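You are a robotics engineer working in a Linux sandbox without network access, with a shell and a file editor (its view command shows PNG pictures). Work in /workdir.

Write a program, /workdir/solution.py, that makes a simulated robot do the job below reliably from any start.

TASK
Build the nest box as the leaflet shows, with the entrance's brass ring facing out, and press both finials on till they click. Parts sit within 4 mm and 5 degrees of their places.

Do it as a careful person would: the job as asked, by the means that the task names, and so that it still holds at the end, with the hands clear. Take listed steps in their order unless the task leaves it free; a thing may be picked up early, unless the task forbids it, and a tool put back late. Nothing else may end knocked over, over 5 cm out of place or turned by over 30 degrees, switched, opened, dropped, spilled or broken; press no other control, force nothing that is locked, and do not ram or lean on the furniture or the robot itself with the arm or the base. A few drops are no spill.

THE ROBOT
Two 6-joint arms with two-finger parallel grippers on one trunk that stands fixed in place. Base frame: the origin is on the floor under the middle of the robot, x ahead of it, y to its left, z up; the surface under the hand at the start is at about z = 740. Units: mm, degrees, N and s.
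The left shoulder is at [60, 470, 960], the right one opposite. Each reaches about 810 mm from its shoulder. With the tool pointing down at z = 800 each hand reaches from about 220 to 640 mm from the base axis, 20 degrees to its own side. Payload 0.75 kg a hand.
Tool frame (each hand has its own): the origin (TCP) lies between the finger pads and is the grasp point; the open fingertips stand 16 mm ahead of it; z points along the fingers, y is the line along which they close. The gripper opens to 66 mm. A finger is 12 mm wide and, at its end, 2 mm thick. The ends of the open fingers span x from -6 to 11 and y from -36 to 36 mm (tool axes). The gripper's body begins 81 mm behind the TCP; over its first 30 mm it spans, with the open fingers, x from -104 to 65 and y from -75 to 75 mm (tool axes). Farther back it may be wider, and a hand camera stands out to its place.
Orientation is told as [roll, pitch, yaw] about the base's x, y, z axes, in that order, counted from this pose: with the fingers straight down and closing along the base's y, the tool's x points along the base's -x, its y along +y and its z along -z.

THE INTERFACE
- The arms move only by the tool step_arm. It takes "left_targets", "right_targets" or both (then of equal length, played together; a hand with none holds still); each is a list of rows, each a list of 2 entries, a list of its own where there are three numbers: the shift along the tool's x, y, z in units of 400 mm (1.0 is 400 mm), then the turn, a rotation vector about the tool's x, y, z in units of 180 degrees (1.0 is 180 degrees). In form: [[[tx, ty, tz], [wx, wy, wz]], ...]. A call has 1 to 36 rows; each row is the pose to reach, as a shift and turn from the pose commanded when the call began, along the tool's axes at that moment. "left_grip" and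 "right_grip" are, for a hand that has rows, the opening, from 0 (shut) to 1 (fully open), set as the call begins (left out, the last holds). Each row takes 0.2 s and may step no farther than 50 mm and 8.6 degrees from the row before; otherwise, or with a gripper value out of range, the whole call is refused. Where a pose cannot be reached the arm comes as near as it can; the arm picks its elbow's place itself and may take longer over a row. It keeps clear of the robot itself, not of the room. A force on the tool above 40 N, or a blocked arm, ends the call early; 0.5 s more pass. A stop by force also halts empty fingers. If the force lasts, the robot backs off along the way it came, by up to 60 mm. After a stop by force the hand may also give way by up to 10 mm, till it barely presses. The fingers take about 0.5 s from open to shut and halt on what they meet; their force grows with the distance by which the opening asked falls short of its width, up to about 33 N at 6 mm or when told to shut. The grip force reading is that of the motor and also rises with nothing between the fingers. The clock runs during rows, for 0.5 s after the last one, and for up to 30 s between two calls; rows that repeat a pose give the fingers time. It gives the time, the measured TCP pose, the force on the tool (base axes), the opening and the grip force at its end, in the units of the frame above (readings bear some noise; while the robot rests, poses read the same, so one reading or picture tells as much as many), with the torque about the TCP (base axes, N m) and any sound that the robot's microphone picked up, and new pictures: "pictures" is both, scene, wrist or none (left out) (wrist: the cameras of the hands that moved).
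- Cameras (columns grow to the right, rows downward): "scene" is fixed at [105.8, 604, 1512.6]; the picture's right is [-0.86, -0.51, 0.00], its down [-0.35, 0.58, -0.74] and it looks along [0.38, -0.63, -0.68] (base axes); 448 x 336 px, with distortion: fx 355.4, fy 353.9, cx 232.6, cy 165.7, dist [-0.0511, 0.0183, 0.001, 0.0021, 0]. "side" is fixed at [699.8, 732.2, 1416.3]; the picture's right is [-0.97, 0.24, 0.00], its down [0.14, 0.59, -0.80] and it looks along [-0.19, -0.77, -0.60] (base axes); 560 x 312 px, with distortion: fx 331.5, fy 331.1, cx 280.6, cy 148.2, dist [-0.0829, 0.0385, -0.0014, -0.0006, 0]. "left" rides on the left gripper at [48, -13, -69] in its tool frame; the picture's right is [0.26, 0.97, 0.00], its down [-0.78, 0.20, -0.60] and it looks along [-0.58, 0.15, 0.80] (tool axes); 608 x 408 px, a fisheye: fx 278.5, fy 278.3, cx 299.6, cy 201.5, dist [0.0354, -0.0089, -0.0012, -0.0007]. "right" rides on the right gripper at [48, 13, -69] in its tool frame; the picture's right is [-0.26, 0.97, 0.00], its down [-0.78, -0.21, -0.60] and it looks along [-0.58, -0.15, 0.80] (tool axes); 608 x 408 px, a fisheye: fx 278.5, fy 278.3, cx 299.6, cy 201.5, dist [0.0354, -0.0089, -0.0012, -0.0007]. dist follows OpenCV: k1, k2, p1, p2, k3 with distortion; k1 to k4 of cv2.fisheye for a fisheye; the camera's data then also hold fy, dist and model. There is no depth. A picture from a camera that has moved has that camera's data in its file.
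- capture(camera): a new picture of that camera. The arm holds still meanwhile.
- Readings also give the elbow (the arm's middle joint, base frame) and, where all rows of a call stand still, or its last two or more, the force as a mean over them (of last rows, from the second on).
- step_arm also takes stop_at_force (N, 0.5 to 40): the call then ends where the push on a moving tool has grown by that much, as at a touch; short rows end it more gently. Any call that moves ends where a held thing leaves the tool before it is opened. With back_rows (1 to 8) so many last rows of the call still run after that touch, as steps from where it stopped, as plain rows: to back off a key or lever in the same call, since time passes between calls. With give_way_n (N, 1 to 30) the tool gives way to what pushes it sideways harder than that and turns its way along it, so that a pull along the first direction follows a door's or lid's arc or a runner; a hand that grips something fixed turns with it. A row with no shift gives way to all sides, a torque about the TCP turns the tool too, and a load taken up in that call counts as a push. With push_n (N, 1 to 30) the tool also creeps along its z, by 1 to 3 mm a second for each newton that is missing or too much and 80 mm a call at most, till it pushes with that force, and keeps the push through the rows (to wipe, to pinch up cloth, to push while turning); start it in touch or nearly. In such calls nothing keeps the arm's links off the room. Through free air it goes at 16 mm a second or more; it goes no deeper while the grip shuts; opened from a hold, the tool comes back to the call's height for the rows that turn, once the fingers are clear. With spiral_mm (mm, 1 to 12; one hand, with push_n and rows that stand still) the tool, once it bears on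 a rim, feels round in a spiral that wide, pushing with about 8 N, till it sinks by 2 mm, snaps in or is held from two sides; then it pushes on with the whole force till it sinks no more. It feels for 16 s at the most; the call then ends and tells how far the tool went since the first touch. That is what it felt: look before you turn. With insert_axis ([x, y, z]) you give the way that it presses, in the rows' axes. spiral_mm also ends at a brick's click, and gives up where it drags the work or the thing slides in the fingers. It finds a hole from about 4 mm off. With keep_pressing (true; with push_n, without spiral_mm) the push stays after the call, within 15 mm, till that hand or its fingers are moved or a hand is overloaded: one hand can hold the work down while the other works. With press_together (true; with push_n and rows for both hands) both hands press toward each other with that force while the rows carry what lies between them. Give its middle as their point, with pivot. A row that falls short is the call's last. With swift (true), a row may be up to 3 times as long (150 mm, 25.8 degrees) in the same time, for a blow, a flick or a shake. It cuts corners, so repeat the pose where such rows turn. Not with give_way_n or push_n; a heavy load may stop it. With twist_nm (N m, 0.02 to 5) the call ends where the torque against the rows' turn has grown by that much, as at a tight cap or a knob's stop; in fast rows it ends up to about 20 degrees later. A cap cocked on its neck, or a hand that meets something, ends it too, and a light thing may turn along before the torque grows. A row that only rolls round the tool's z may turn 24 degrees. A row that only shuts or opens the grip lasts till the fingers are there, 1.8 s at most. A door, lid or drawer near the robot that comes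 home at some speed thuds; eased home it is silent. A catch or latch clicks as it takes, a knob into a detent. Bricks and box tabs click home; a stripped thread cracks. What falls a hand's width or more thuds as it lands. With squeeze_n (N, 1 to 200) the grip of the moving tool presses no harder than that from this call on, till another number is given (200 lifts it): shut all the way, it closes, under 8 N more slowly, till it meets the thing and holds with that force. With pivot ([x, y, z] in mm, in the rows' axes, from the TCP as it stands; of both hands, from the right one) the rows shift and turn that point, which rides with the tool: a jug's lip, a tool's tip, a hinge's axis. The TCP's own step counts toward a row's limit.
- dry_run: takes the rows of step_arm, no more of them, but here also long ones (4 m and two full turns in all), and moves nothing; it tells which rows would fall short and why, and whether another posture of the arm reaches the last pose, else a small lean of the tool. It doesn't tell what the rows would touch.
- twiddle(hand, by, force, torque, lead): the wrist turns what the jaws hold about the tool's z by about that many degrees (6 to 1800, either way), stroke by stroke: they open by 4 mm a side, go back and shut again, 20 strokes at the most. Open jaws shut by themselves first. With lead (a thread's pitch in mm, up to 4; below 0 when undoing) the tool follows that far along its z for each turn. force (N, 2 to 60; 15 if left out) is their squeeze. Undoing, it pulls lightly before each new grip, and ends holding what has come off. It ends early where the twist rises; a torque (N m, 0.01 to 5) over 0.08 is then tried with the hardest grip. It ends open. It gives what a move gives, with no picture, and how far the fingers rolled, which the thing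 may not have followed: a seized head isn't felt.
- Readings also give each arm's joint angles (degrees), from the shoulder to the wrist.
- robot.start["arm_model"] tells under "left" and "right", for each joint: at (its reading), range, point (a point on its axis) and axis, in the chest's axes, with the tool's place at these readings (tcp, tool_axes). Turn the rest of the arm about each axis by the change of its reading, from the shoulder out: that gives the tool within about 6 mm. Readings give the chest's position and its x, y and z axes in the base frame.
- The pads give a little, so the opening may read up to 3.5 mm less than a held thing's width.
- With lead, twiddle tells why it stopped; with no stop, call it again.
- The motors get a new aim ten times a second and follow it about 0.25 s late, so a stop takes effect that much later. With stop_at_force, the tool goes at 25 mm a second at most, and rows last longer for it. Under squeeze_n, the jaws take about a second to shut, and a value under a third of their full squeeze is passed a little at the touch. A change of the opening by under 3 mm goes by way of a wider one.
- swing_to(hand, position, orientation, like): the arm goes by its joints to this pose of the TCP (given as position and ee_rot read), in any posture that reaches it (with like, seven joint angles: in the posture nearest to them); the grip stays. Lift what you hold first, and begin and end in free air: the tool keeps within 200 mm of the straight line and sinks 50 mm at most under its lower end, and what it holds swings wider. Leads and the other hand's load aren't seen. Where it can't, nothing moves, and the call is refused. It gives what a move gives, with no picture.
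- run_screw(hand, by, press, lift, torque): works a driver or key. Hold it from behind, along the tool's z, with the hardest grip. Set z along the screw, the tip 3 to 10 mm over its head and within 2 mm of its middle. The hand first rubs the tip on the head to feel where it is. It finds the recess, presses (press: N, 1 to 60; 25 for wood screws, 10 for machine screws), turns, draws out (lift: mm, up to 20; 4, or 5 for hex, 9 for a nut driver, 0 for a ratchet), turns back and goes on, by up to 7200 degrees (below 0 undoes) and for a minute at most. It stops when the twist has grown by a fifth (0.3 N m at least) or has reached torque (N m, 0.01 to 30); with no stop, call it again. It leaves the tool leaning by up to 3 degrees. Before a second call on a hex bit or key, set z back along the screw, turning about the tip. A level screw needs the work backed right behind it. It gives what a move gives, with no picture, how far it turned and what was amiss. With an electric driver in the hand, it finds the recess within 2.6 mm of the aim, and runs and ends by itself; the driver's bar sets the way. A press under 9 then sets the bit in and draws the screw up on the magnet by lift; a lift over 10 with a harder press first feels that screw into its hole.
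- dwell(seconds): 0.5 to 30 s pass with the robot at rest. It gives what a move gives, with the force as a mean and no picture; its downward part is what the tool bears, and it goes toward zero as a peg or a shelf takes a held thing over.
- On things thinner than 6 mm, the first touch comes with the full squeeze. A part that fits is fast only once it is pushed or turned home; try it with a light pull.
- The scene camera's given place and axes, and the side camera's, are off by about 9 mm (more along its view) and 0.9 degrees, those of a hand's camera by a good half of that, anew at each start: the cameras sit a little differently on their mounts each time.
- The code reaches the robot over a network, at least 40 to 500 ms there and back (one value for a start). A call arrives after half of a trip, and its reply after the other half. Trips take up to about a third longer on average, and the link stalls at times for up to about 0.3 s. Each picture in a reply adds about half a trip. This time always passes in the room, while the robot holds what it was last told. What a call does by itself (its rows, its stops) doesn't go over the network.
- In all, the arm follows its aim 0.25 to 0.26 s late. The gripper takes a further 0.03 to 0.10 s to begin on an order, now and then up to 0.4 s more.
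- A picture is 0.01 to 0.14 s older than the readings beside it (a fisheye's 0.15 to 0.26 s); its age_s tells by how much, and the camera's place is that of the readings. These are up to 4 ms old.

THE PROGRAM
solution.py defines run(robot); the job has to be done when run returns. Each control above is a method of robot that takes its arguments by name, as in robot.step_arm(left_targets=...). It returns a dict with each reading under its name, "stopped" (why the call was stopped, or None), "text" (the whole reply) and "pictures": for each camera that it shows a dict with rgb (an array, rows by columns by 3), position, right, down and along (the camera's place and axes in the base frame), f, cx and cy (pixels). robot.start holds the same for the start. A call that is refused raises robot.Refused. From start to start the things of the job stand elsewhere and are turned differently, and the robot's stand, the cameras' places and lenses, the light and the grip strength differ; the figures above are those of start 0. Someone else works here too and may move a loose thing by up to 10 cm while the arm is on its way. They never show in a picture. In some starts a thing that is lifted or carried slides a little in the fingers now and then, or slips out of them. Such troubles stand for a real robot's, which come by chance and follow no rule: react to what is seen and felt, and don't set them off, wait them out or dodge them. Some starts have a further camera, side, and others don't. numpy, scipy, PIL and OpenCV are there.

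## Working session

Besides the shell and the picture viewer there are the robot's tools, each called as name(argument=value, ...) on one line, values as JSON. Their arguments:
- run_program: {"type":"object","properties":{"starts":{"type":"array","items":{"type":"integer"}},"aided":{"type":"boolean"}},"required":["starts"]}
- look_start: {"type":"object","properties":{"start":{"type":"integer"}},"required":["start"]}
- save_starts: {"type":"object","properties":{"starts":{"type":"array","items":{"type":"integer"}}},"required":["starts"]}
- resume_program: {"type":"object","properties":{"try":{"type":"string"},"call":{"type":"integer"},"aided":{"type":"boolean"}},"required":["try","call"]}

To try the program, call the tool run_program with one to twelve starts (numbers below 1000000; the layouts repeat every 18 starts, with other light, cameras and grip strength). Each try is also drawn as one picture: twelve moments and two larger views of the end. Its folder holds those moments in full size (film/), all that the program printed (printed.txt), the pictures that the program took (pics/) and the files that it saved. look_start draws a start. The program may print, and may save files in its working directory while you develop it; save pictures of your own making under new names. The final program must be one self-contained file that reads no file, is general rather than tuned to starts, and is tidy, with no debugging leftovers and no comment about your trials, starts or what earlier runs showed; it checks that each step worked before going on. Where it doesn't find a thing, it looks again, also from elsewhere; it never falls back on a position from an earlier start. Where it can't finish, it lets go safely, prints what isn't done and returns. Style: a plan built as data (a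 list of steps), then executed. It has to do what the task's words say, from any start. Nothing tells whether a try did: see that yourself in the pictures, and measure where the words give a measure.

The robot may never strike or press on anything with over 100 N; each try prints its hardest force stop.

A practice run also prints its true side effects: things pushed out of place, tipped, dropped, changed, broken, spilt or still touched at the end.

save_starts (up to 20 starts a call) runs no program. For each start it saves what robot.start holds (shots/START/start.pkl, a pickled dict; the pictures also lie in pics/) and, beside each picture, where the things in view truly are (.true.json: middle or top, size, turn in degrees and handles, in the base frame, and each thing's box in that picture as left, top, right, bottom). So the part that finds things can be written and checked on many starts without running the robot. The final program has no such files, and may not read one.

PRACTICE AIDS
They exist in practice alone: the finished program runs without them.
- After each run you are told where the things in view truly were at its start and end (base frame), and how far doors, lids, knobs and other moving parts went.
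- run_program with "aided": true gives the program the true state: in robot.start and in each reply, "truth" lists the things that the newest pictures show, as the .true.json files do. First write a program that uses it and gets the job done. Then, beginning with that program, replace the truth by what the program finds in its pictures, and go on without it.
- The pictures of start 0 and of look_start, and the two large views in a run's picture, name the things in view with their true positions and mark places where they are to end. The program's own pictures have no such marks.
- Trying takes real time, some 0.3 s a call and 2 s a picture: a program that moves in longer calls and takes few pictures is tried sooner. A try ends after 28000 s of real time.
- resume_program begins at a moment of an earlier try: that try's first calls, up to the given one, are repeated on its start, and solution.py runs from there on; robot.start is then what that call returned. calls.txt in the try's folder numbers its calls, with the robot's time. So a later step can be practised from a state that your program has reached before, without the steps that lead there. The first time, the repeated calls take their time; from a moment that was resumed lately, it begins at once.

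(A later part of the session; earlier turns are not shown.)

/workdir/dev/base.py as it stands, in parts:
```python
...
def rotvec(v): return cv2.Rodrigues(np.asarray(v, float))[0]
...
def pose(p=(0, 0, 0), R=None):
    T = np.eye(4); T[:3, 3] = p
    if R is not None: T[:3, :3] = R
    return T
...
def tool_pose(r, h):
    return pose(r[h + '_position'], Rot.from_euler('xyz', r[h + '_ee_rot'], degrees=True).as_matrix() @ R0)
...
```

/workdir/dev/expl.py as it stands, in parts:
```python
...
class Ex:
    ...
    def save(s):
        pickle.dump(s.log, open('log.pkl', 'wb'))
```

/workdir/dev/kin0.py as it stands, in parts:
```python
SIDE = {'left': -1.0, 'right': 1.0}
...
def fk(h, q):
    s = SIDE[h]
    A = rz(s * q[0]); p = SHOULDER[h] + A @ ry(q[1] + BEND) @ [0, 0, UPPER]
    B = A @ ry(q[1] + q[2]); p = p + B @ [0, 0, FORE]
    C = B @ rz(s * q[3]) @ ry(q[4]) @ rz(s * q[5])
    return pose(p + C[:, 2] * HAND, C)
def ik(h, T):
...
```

View /workdir/v/m.png

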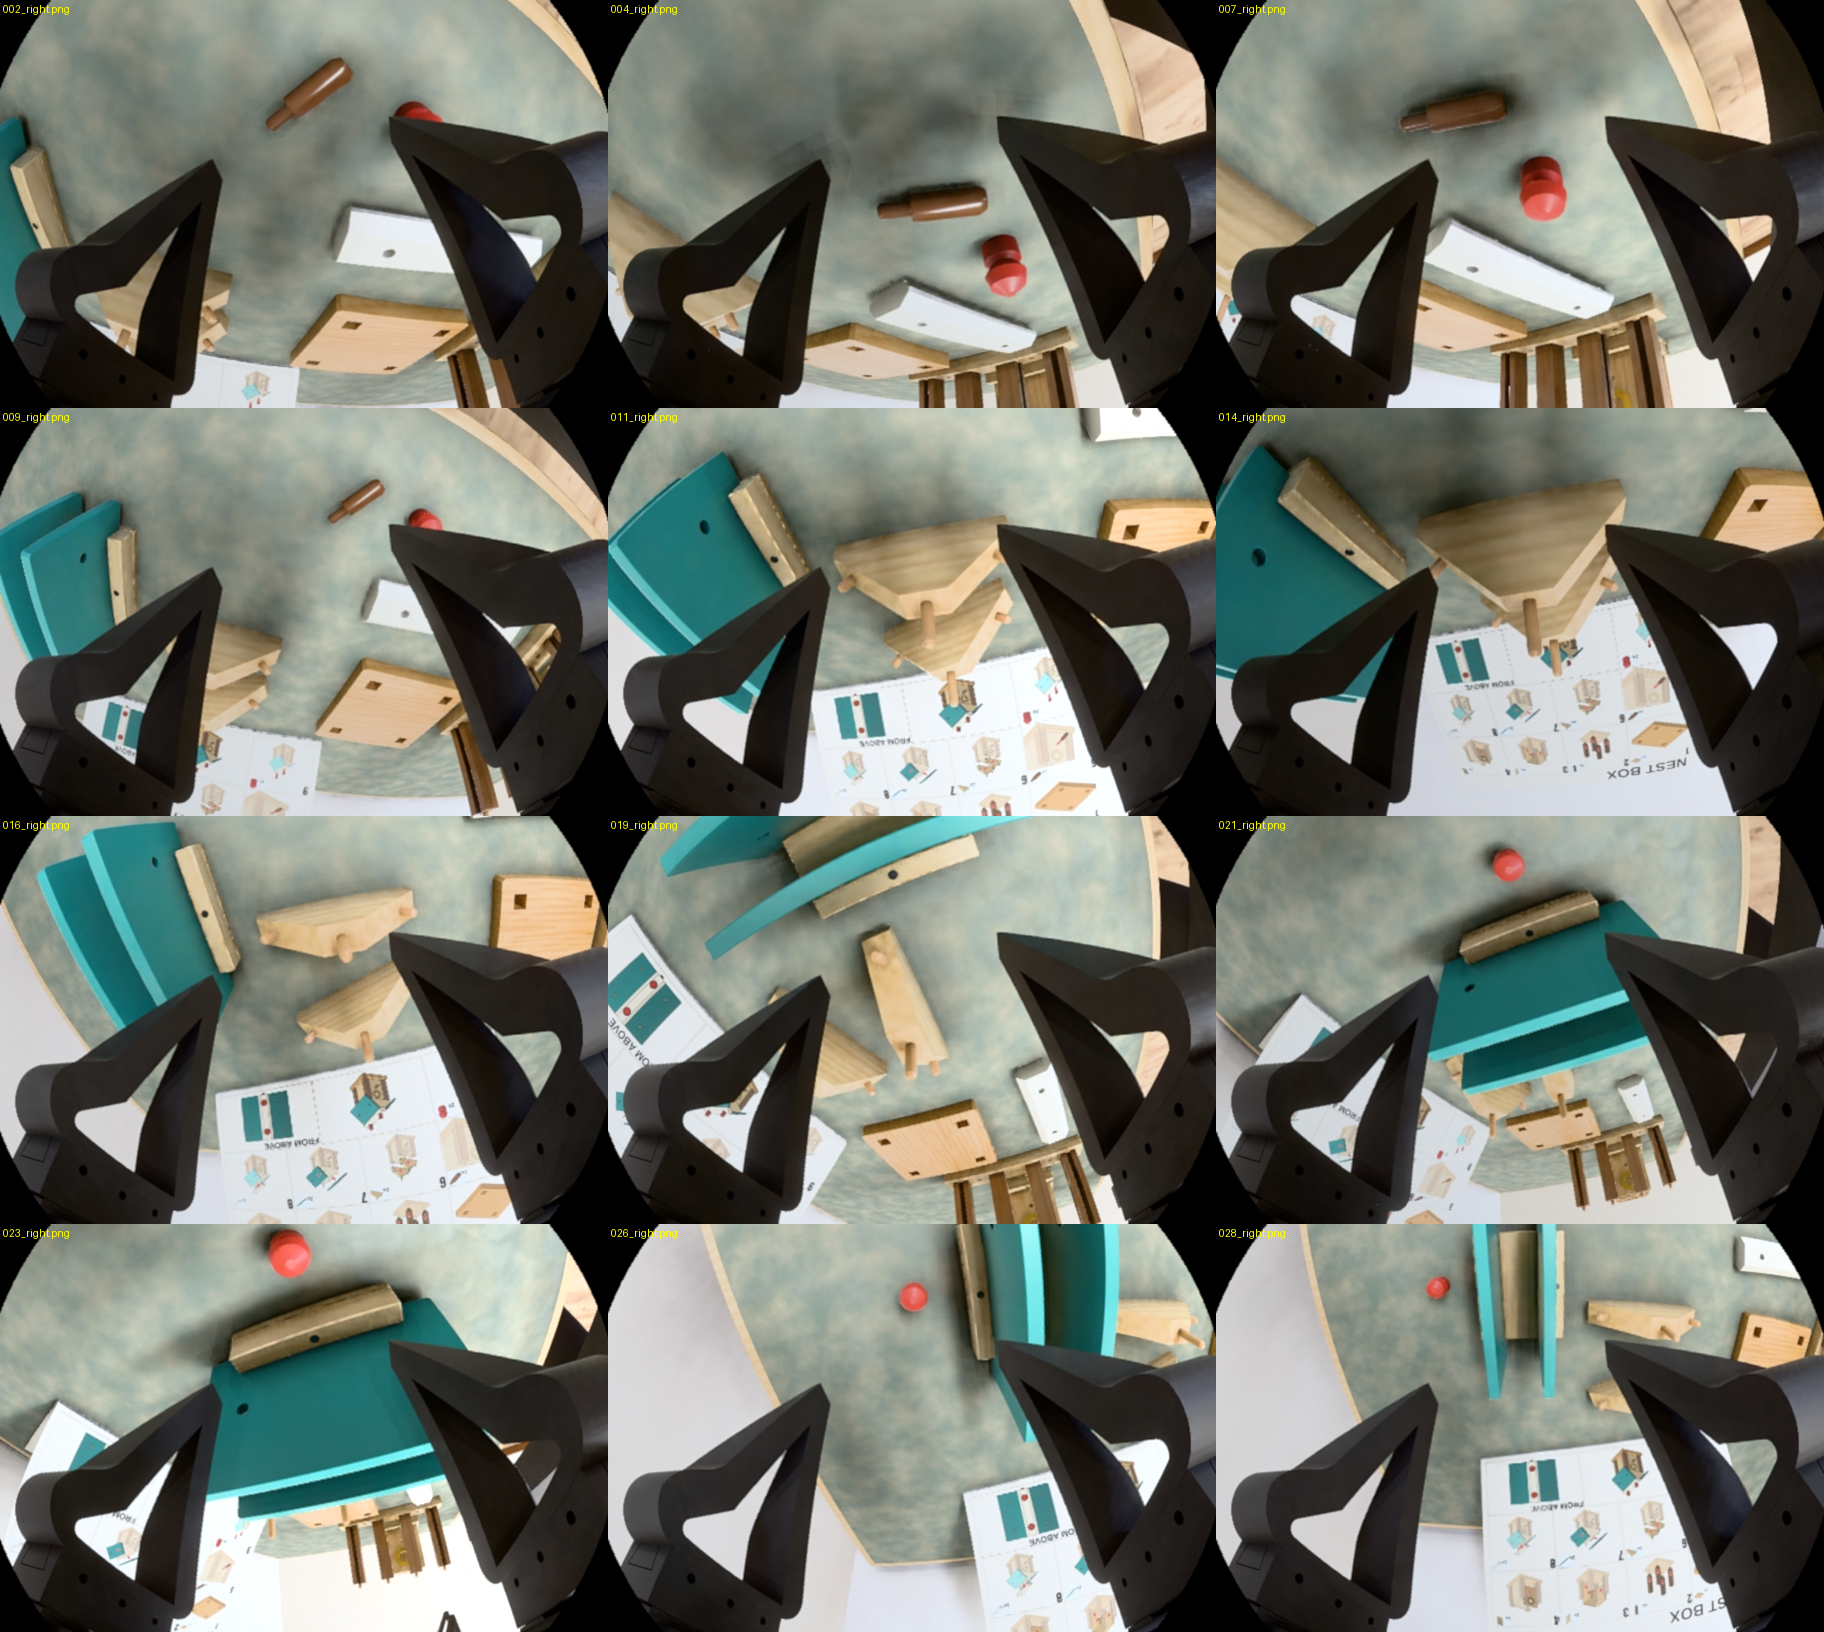

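View /workdir/v/m2.png

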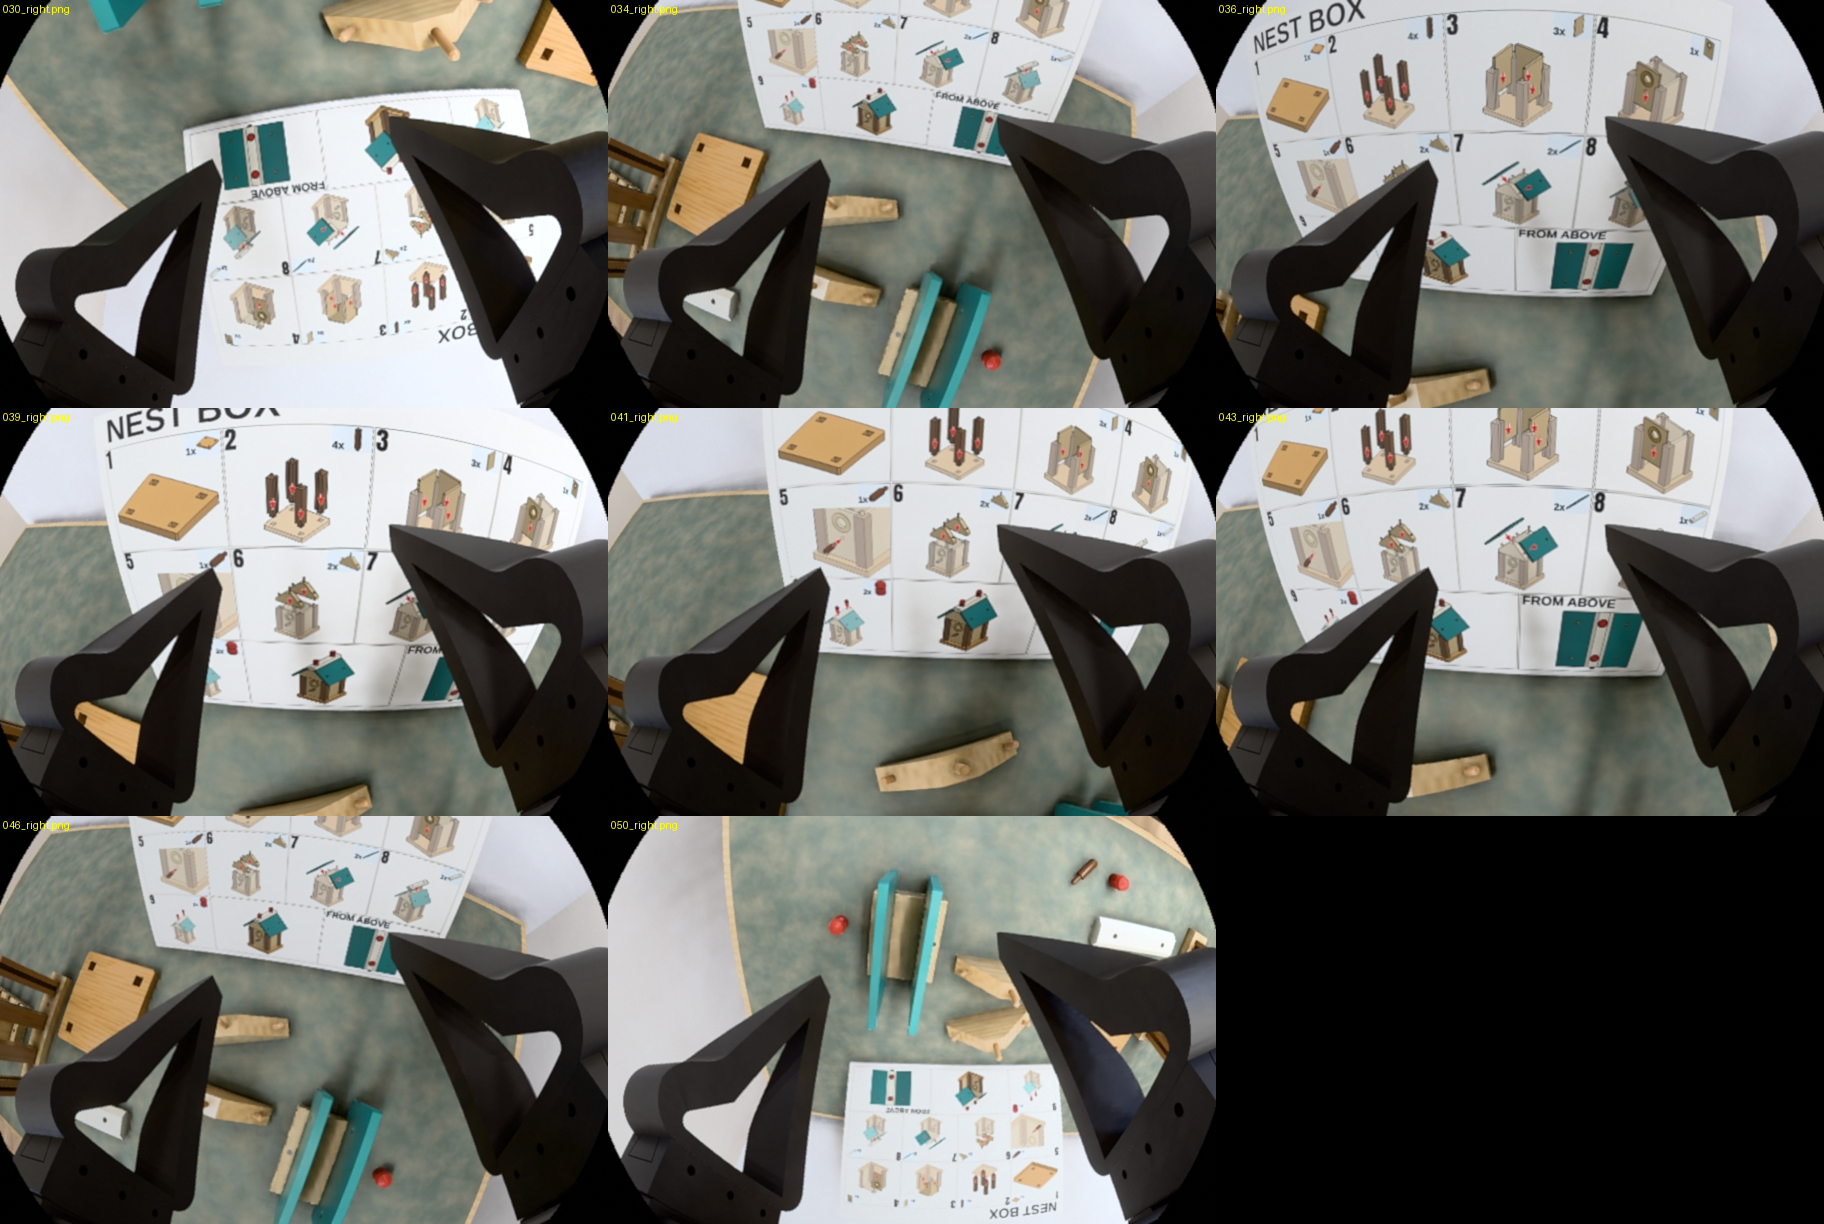

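View /workdir/v/m3.png

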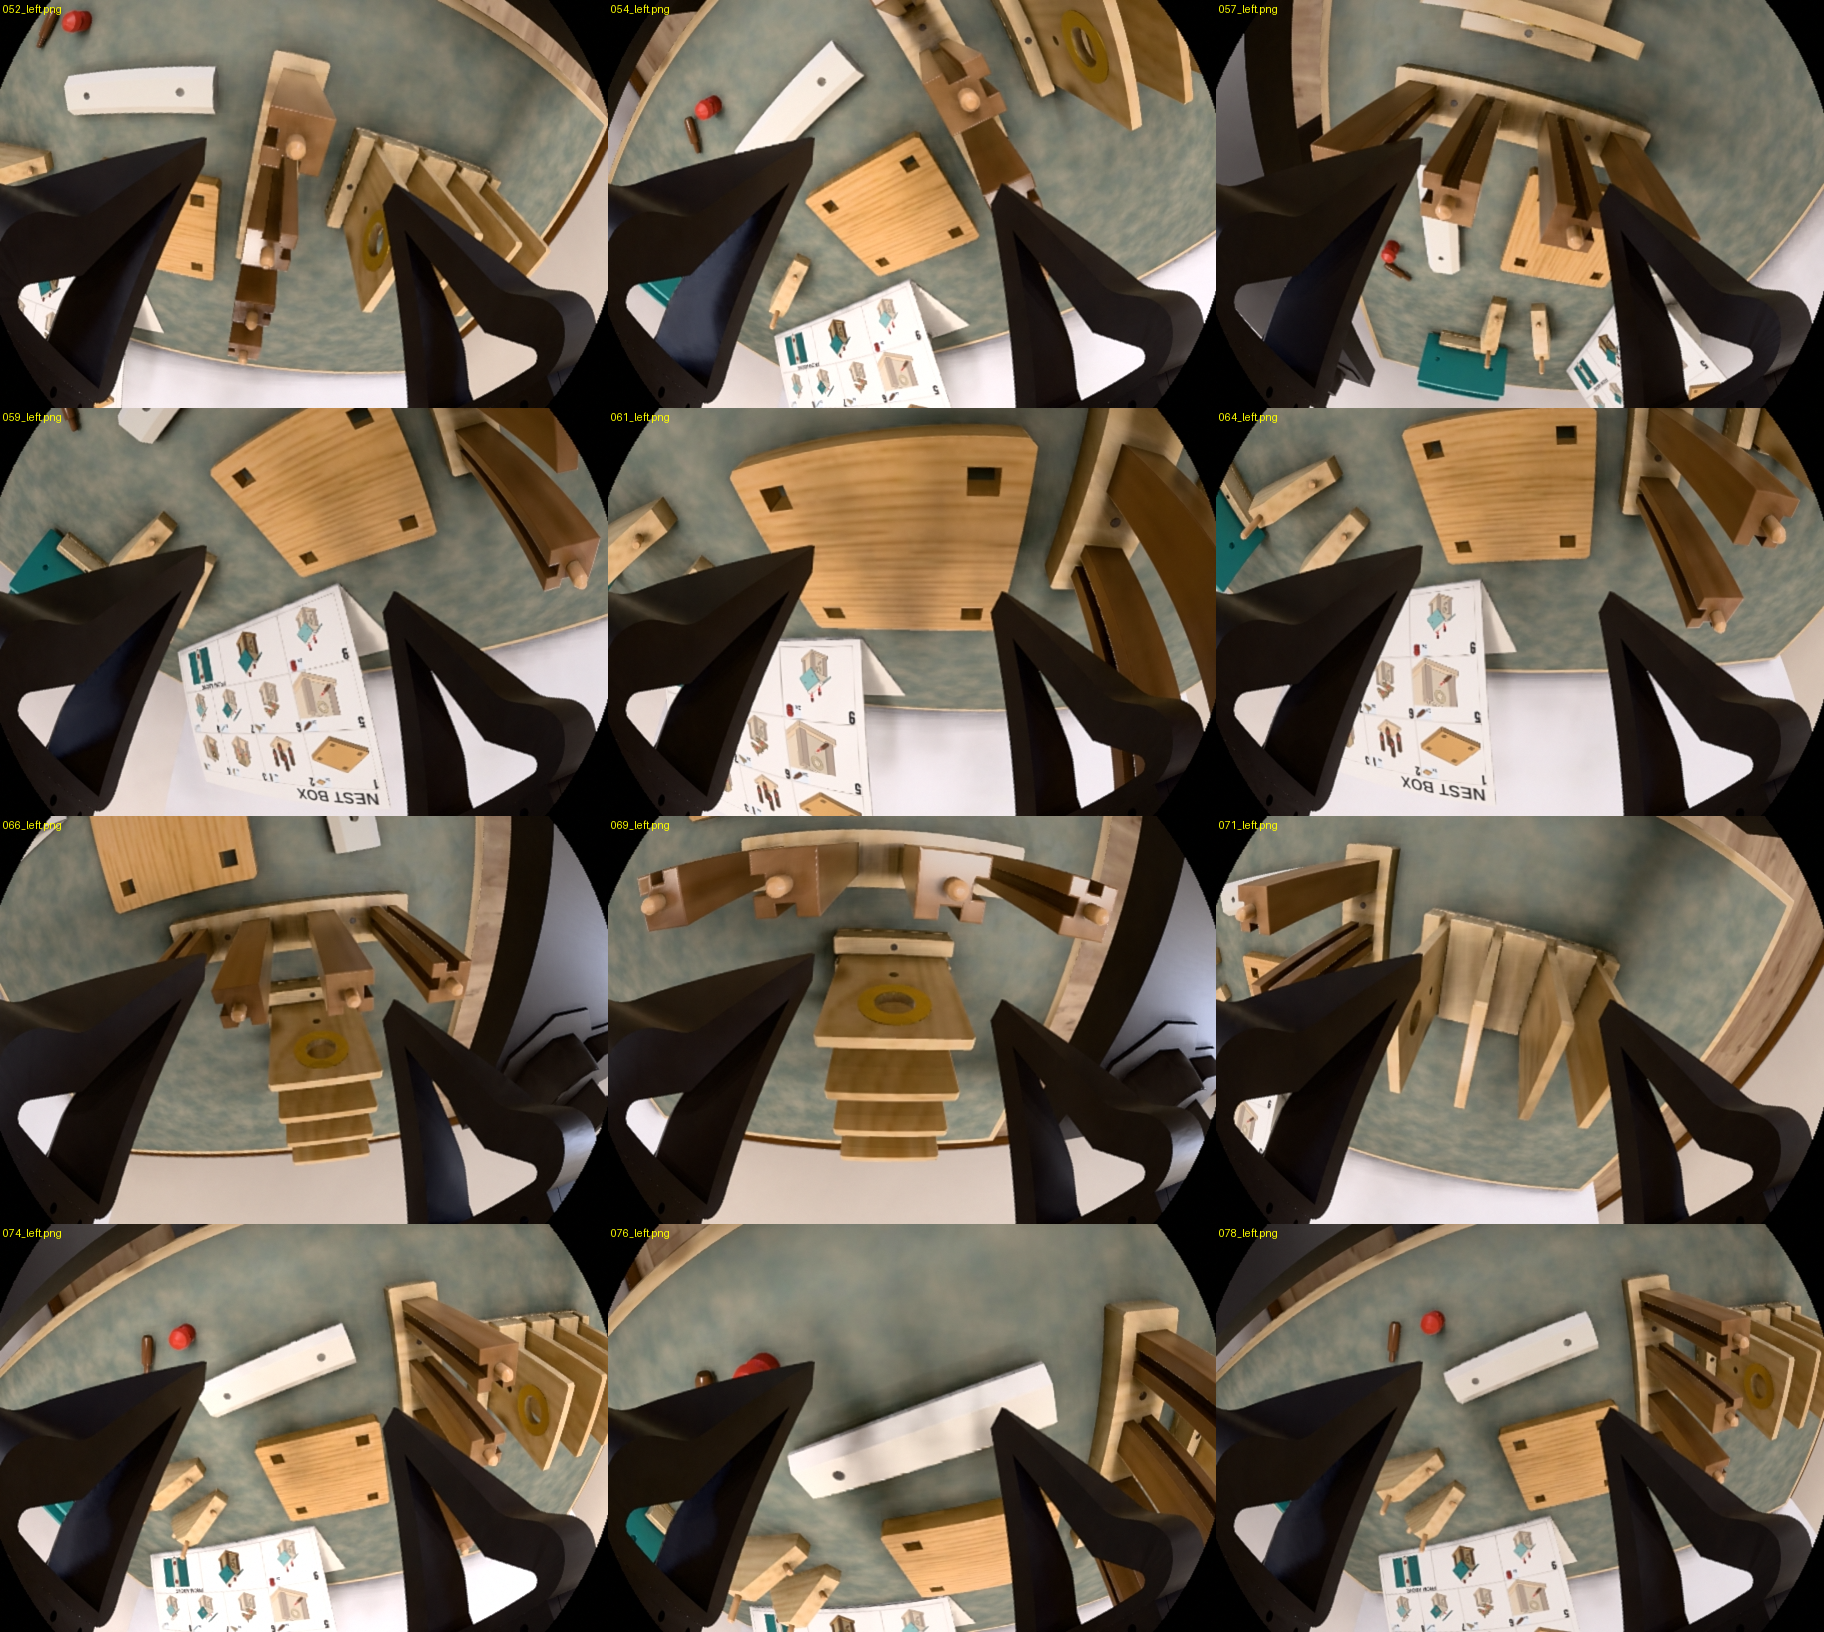

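```bash
cd /workdir; python3 -c "
from PIL import Image
d='runs/003_start1/pics/'
W=Image.new('RGB',(1800,1500))
W.paste(Image.open(d+'036_right.png').crop((130,10,520,130)).resize((1800,554),Image.BICUBIC),(0,0))
W.paste(Image.open(d+'041_right.png').crop((170,75,400,250)).resize((1150,875),Image.BICUBIC),(0,560))
W.paste(Image.open(d+'043_right.png').crop((260,90,430,265)).resize((650,670),Image.BICUBIC),(1150,560))
W.save('v/m.png')
"; cd dev; cat > a1.py <<'EOF'
exec(open('base.py').read()+open('kin0.py').read())
import pickle
L=pickle.load(open('../runs/003_start1/log.pkl','rb'))
cmd={h:tool_pose(L[0][2],h) for h in SIDE}
qp={h:ik(h,cmd[h]) for h in SIDE}
np.set_printoptions(suppress=True,linewidth=200)
for n,kw,r in L[1:]:
    if n!='step_arm': continue
    for h in SIDE:
        if h+'_targets' in kw:
            t,w=kw[h+'_targets'][-1]
            cmd[h]=cmd[h]@pose(np.array(t)*400,rotvec(np.array(w)*math.pi))
            q=np.array(r[h+'_joint angles'])[[0,1,3,4,5,6]];qc=ik(h,cmd[h])
            qr=ik(h,tool_pose(r,h))
            print(h[0],'dq',(qc-qp[h]).round(0),'err',(qr-qc).round(2),'fkchk',(fk(h,q)[:3,3]-r[h+'_position']).round(1))
            qp[h]=qc
EOF
python3 a1.py
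```

```text
r dq [  6.   8.  23.   0. -31. -24.] err [ 0.04 -0.33 -0.89 -0.25  0.3   0.46] fkchk [ 0.6  0.1 -0.2]
r dq [  1.  -8.  21.  -1. -23. -29.] err [ 0.04  1.53 -0.69 -0.65  0.38  0.76] fkchk [ 0.8  0.4 -0.5]
r dq [  4.   5. -12.  -1.   7.   4.] err [-0.11 -0.52  0.11 -0.36 -0.06  0.24] fkchk [-0.4  0.3 -0.7]
r dq [ -6. -10.  -7.   1.  27.  23.] err [ 0.1   1.2   0.39 -0.03 -0.2  -0.4 ] fkchk [-0.2  0.6  0.1]
r dq [-10.   2.   5.  -9. -13.  24.] err [ 0.1  -0.81 -0.02  0.32 -0.29 -0.39] fkchk [-0.   0.5 -0. ]
r dq [  7.  -1.  14. -31. -17.  31.] err [-0.06  0.07 -0.68  0.16  0.37  0.17] fkchk [ 0.2  0.6 -0.5]
r dq [-14.   4. -33.  40.  39. -43.] err [ 0.01 -0.15 -0.3   0.02  0.03  0.  ] fkchk [ 0.2  0.2 -0.7]
r dq [ -5.  -7.  15.   0.  -9. -85.] err [ 0.1   1.48 -0.38  0.42  0.24  0.27] fkchk [ 0.3  0.3 -0.7]
r dq [-23. -17.  22.  11.  -9. -28.] err [-0.11  1.85 -0.15  0.99 -0.46 -0.57] fkchk [ 0.3 -0.3 -0.2]
r dq [ -5.   5.   8.  15. -13. -17.] err [ 0.03 -0.19 -0.21  1.04 -0.03 -0.63] fkchk [ 0.2  0.  -0.8]
r dq [  9.  -3. -13. -26.  20. 106.] err [-0.42 -0.19  0.54  0.92 -0.3  -0.77] fkchk [ 0.3  0.  -0.4]
r dq [ 13.   4. -20.  -0.  16.   3.] err [-0.75 -0.72  0.64  0.76 -0.5  -0.84] fkchk [-0.1 -0.  -0.2]
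r dq [  1.  13.  -4. -11. -32.   7.] err [-0.26 -0.71  0.92  0.81 -0.32 -0.35] fkchk [ 0.7 -0.  -0.7]
r dq [   0.  -14.   11.   -5.  -17. -149.] err [-0.19  1.59 -0.4   0.67  0.19  0.39] fkchk [ 0.8 -0.3  0.4]
r dq [ -0.  -3.   2.  -1.  -5. -45.] err [-0.41  1.37 -0.1   1.69  0.02 -1.  ] fkchk [ 0.6  0.  -0.3]
r dq [ -3.  25. -18. -47. -14.  48.] err [ 0.14 -0.78  0.66  2.24 -0.01 -1.57] fkchk [0.5 0.7 0.1]
r dq [ 10.  11. -20.  11.  13.  -9.] err [-0.13 -0.66  0.52  1.17 -0.37 -0.53] fkchk [ 0.5  0.3 -0.1]
r dq [  6.  -7.  12. -11.   3.  15.] err [-0.14  1.67  0.05  0.57 -0.31 -0.06] fkchk [ 0.1  0.6 -1.2]
r dq [-14.  -8.  18. -18. -16.  15.] err [-0.14  2.08 -0.47  0.51 -0.41  0.06] fkchk [ 0.5  0.5 -0.1]
r dq [  2. -21.   8.  67.  14. -69.] err [-0.33  1.34 -0.12  0.79 -0.24 -0.16] fkchk [ 0.7  0.3 -0.1]
r dq [  5. -10.   1.  14.  47. 142.] err [-0.39  1.01  0.28  0.18 -0.34 -0.55] fkchk [ 0.   0.3 -0.5]
r dq [ 1. -1.  1.  4. 12. 42.] err [-0.4   0.64  0.14  0.37 -0.58 -0.71] fkchk [0.2 0.4 0. ]
l dq [ -2.  -3.  18.  -0. -15.  -2.] err [-0.19  1.57 -0.71 -0.04  0.42 -0.38] fkchk [ 0.1 -0.1 -0.2]
l dq [ -2.  14. -18.   0.   5. -47.] err [-0.08 -0.79  0.68  0.02 -0.6   0.12] fkchk [ 0.3  0.2 -0.7]
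l dq [-10.  -3.   5.  -0.  -1. -55.] err [-0.08  1.52 -0.26  0.25  0.17  0.04] fkchk [ 0.   0.2 -0.3]
l dq [ 12.  12. -11.   4. -20.  55.] err [-0.38 -0.66  0.29  0.43  0.63 -0.51] fkchk [ 0.5  0.2 -0.6]
l dq [  4.   9.   6. -15. -14.  38.] err [-0.12 -0.67 -0.41 -0.07  0.38 -0.19] fkchk [ 0.2 -0.4 -0.8]
l dq [  0. -10. -10.   3.  20.  -5.] err [-0.09  1.59  0.68 -0.29 -0.25  0.05] fkchk [ 0.1  0.1 -0.8]
l dq [-7. -6.  2.  8. 22. 80.] err [ 0.06  1.79 -0.64 -0.02  0.09 -0.53] fkchk [ 0.4  0.1 -0.9]
l dq [-8. -7. 15.  0. -9.  2.] err [ 0.17  1.48 -0.36  0.01  0.02 -0.13] fkchk [ 0.1 -0.2 -0.5]
l dq [-15. -21.  24.  -0.  -4. -95.] err [ 0.03  1.05 -0.34  0.61  0.1  -0.01] fkchk [ 0.7 -0.5 -0.3]
l dq [ 43.  22. -28.  -0.   6.  13.] err [ 0.11 -0.92  0.88 -0.21 -0.41  0.27] fkchk [ 0.4 -0.1 -0.5]
l dq [  3.  17.   3.  -0. -20.   3.] err [-0.1  -0.85  0.24 -0.22  0.25  0.03] fkchk [ 0.1 -0.2 -0.3]
l dq [  0. -13. -17.   0.  30.   0.] err [-0.09  1.76  0.06 -0.28 -0.12  0.04] fkchk [ 0.3 -0.5 -0.5]
```

View /workdir/v/m.png

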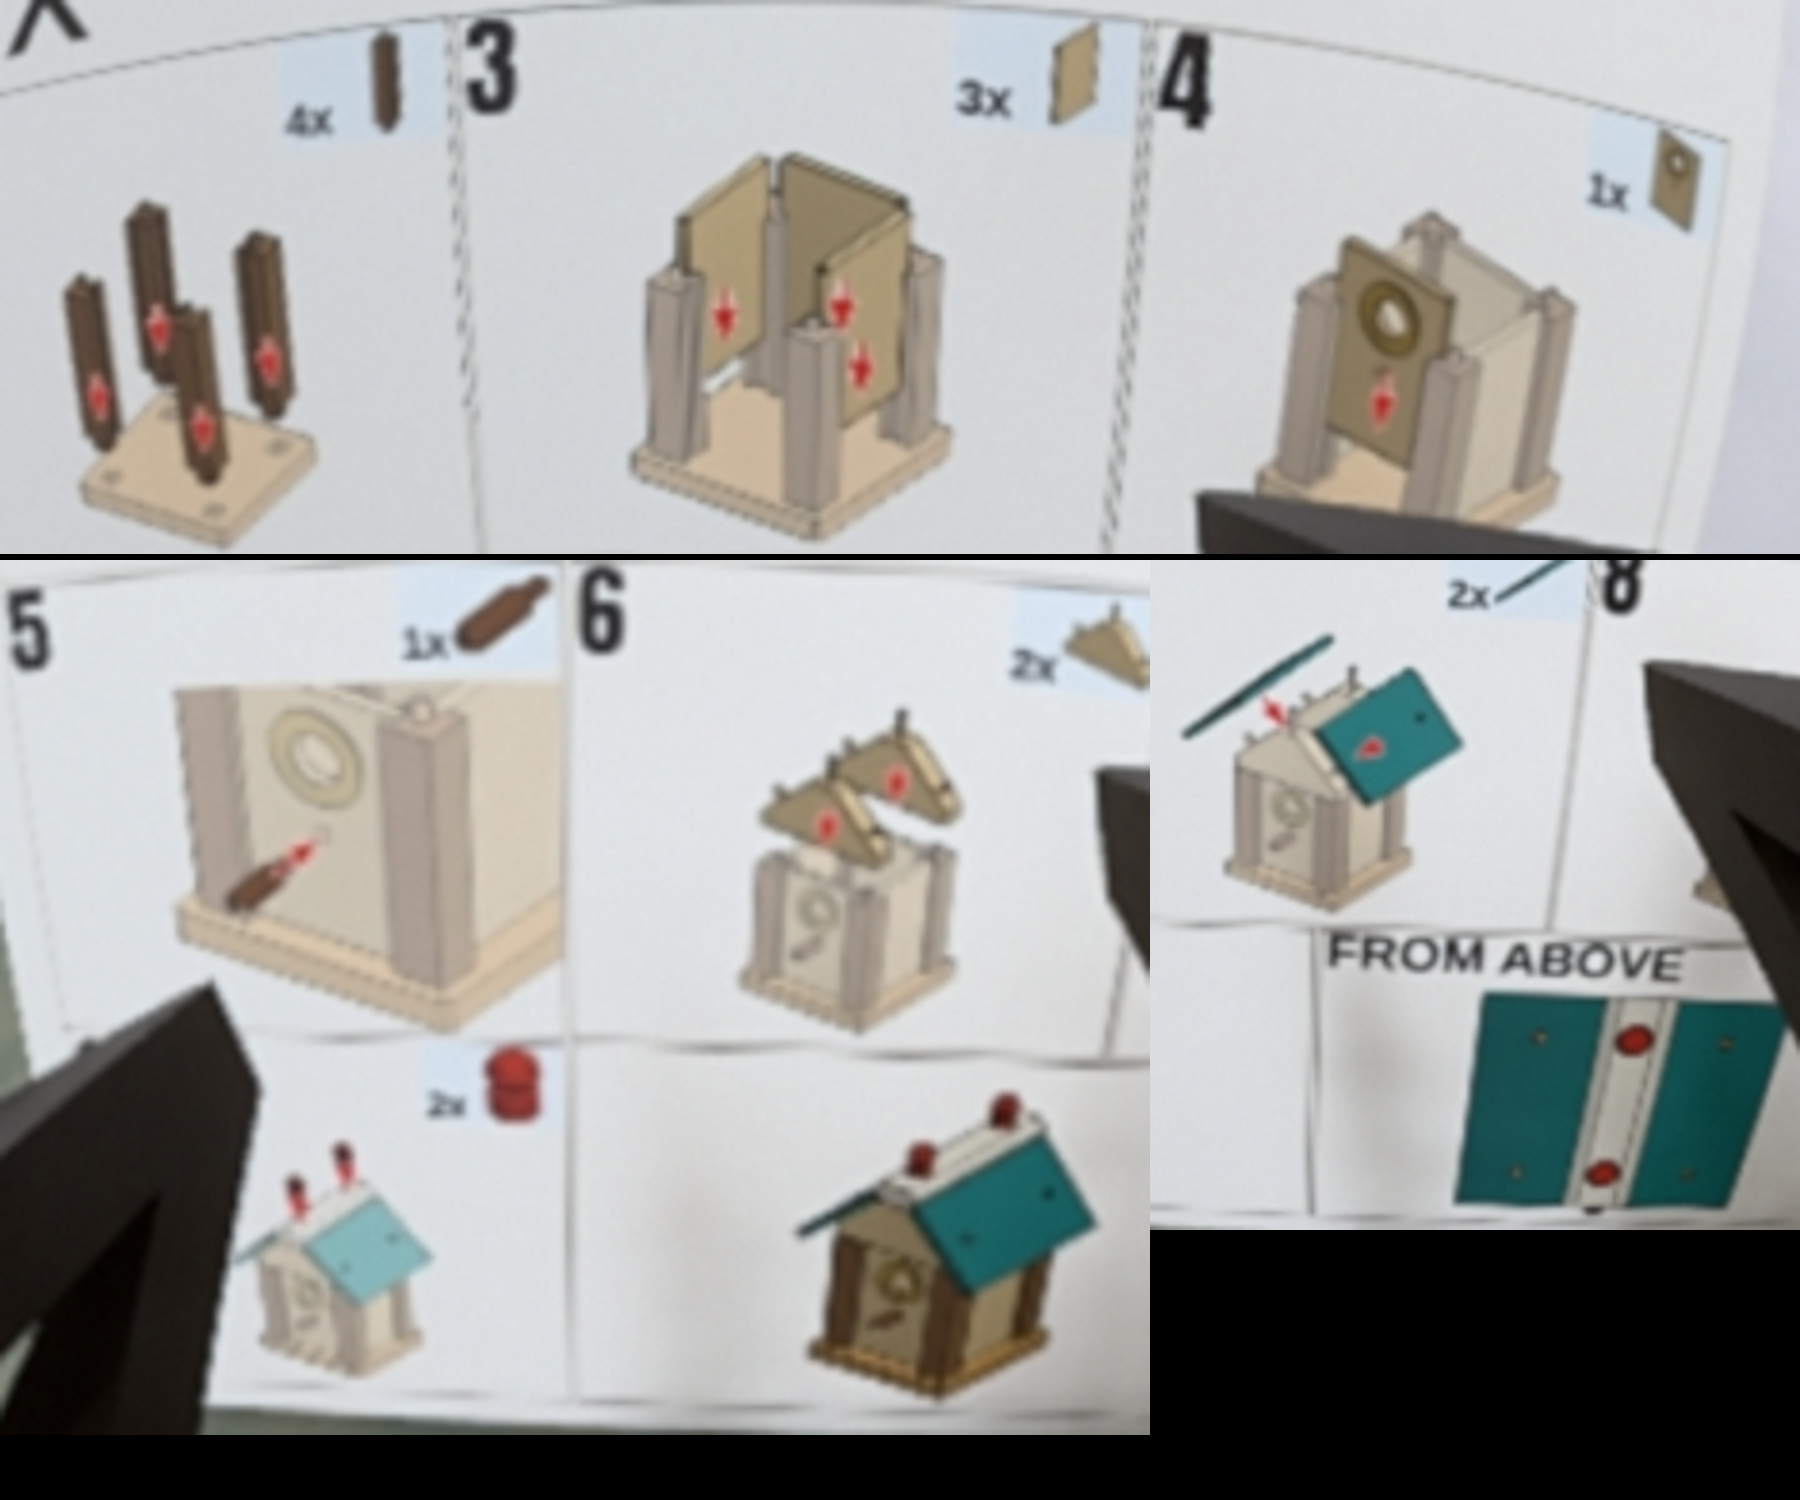

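```bash
cd /workdir; python3 -c "
from PIL import Image
d='runs/003_start1/pics/'
W=Image.new('RGB',(1600,1200))
def put(f,box,k):
    W.paste(Image.open(d+f).crop((box[0],box[1],box[0]+box[2],box[1]+box[2]*3//4)).resize((533,400),Image.BICUBIC),((k%3)*533,(k//3)*400))
put('004_right.png',(255,170,180),0)
put('007_right.png',(170,80,200),1)
put('014_right.png',(190,60,260),2)
put('019_right.png',(200,95,230),3)
put('069_left.png',(280,10,150),4)
put('069_left.png',(190,100,190),5)
put('061_left.png',(330,10,120),6)
put('076_left.png',(160,130,300),7)
put('002_right.png',(320,190,120),8)
W.save('v/m.png')
"
```

```text
(no output)
```

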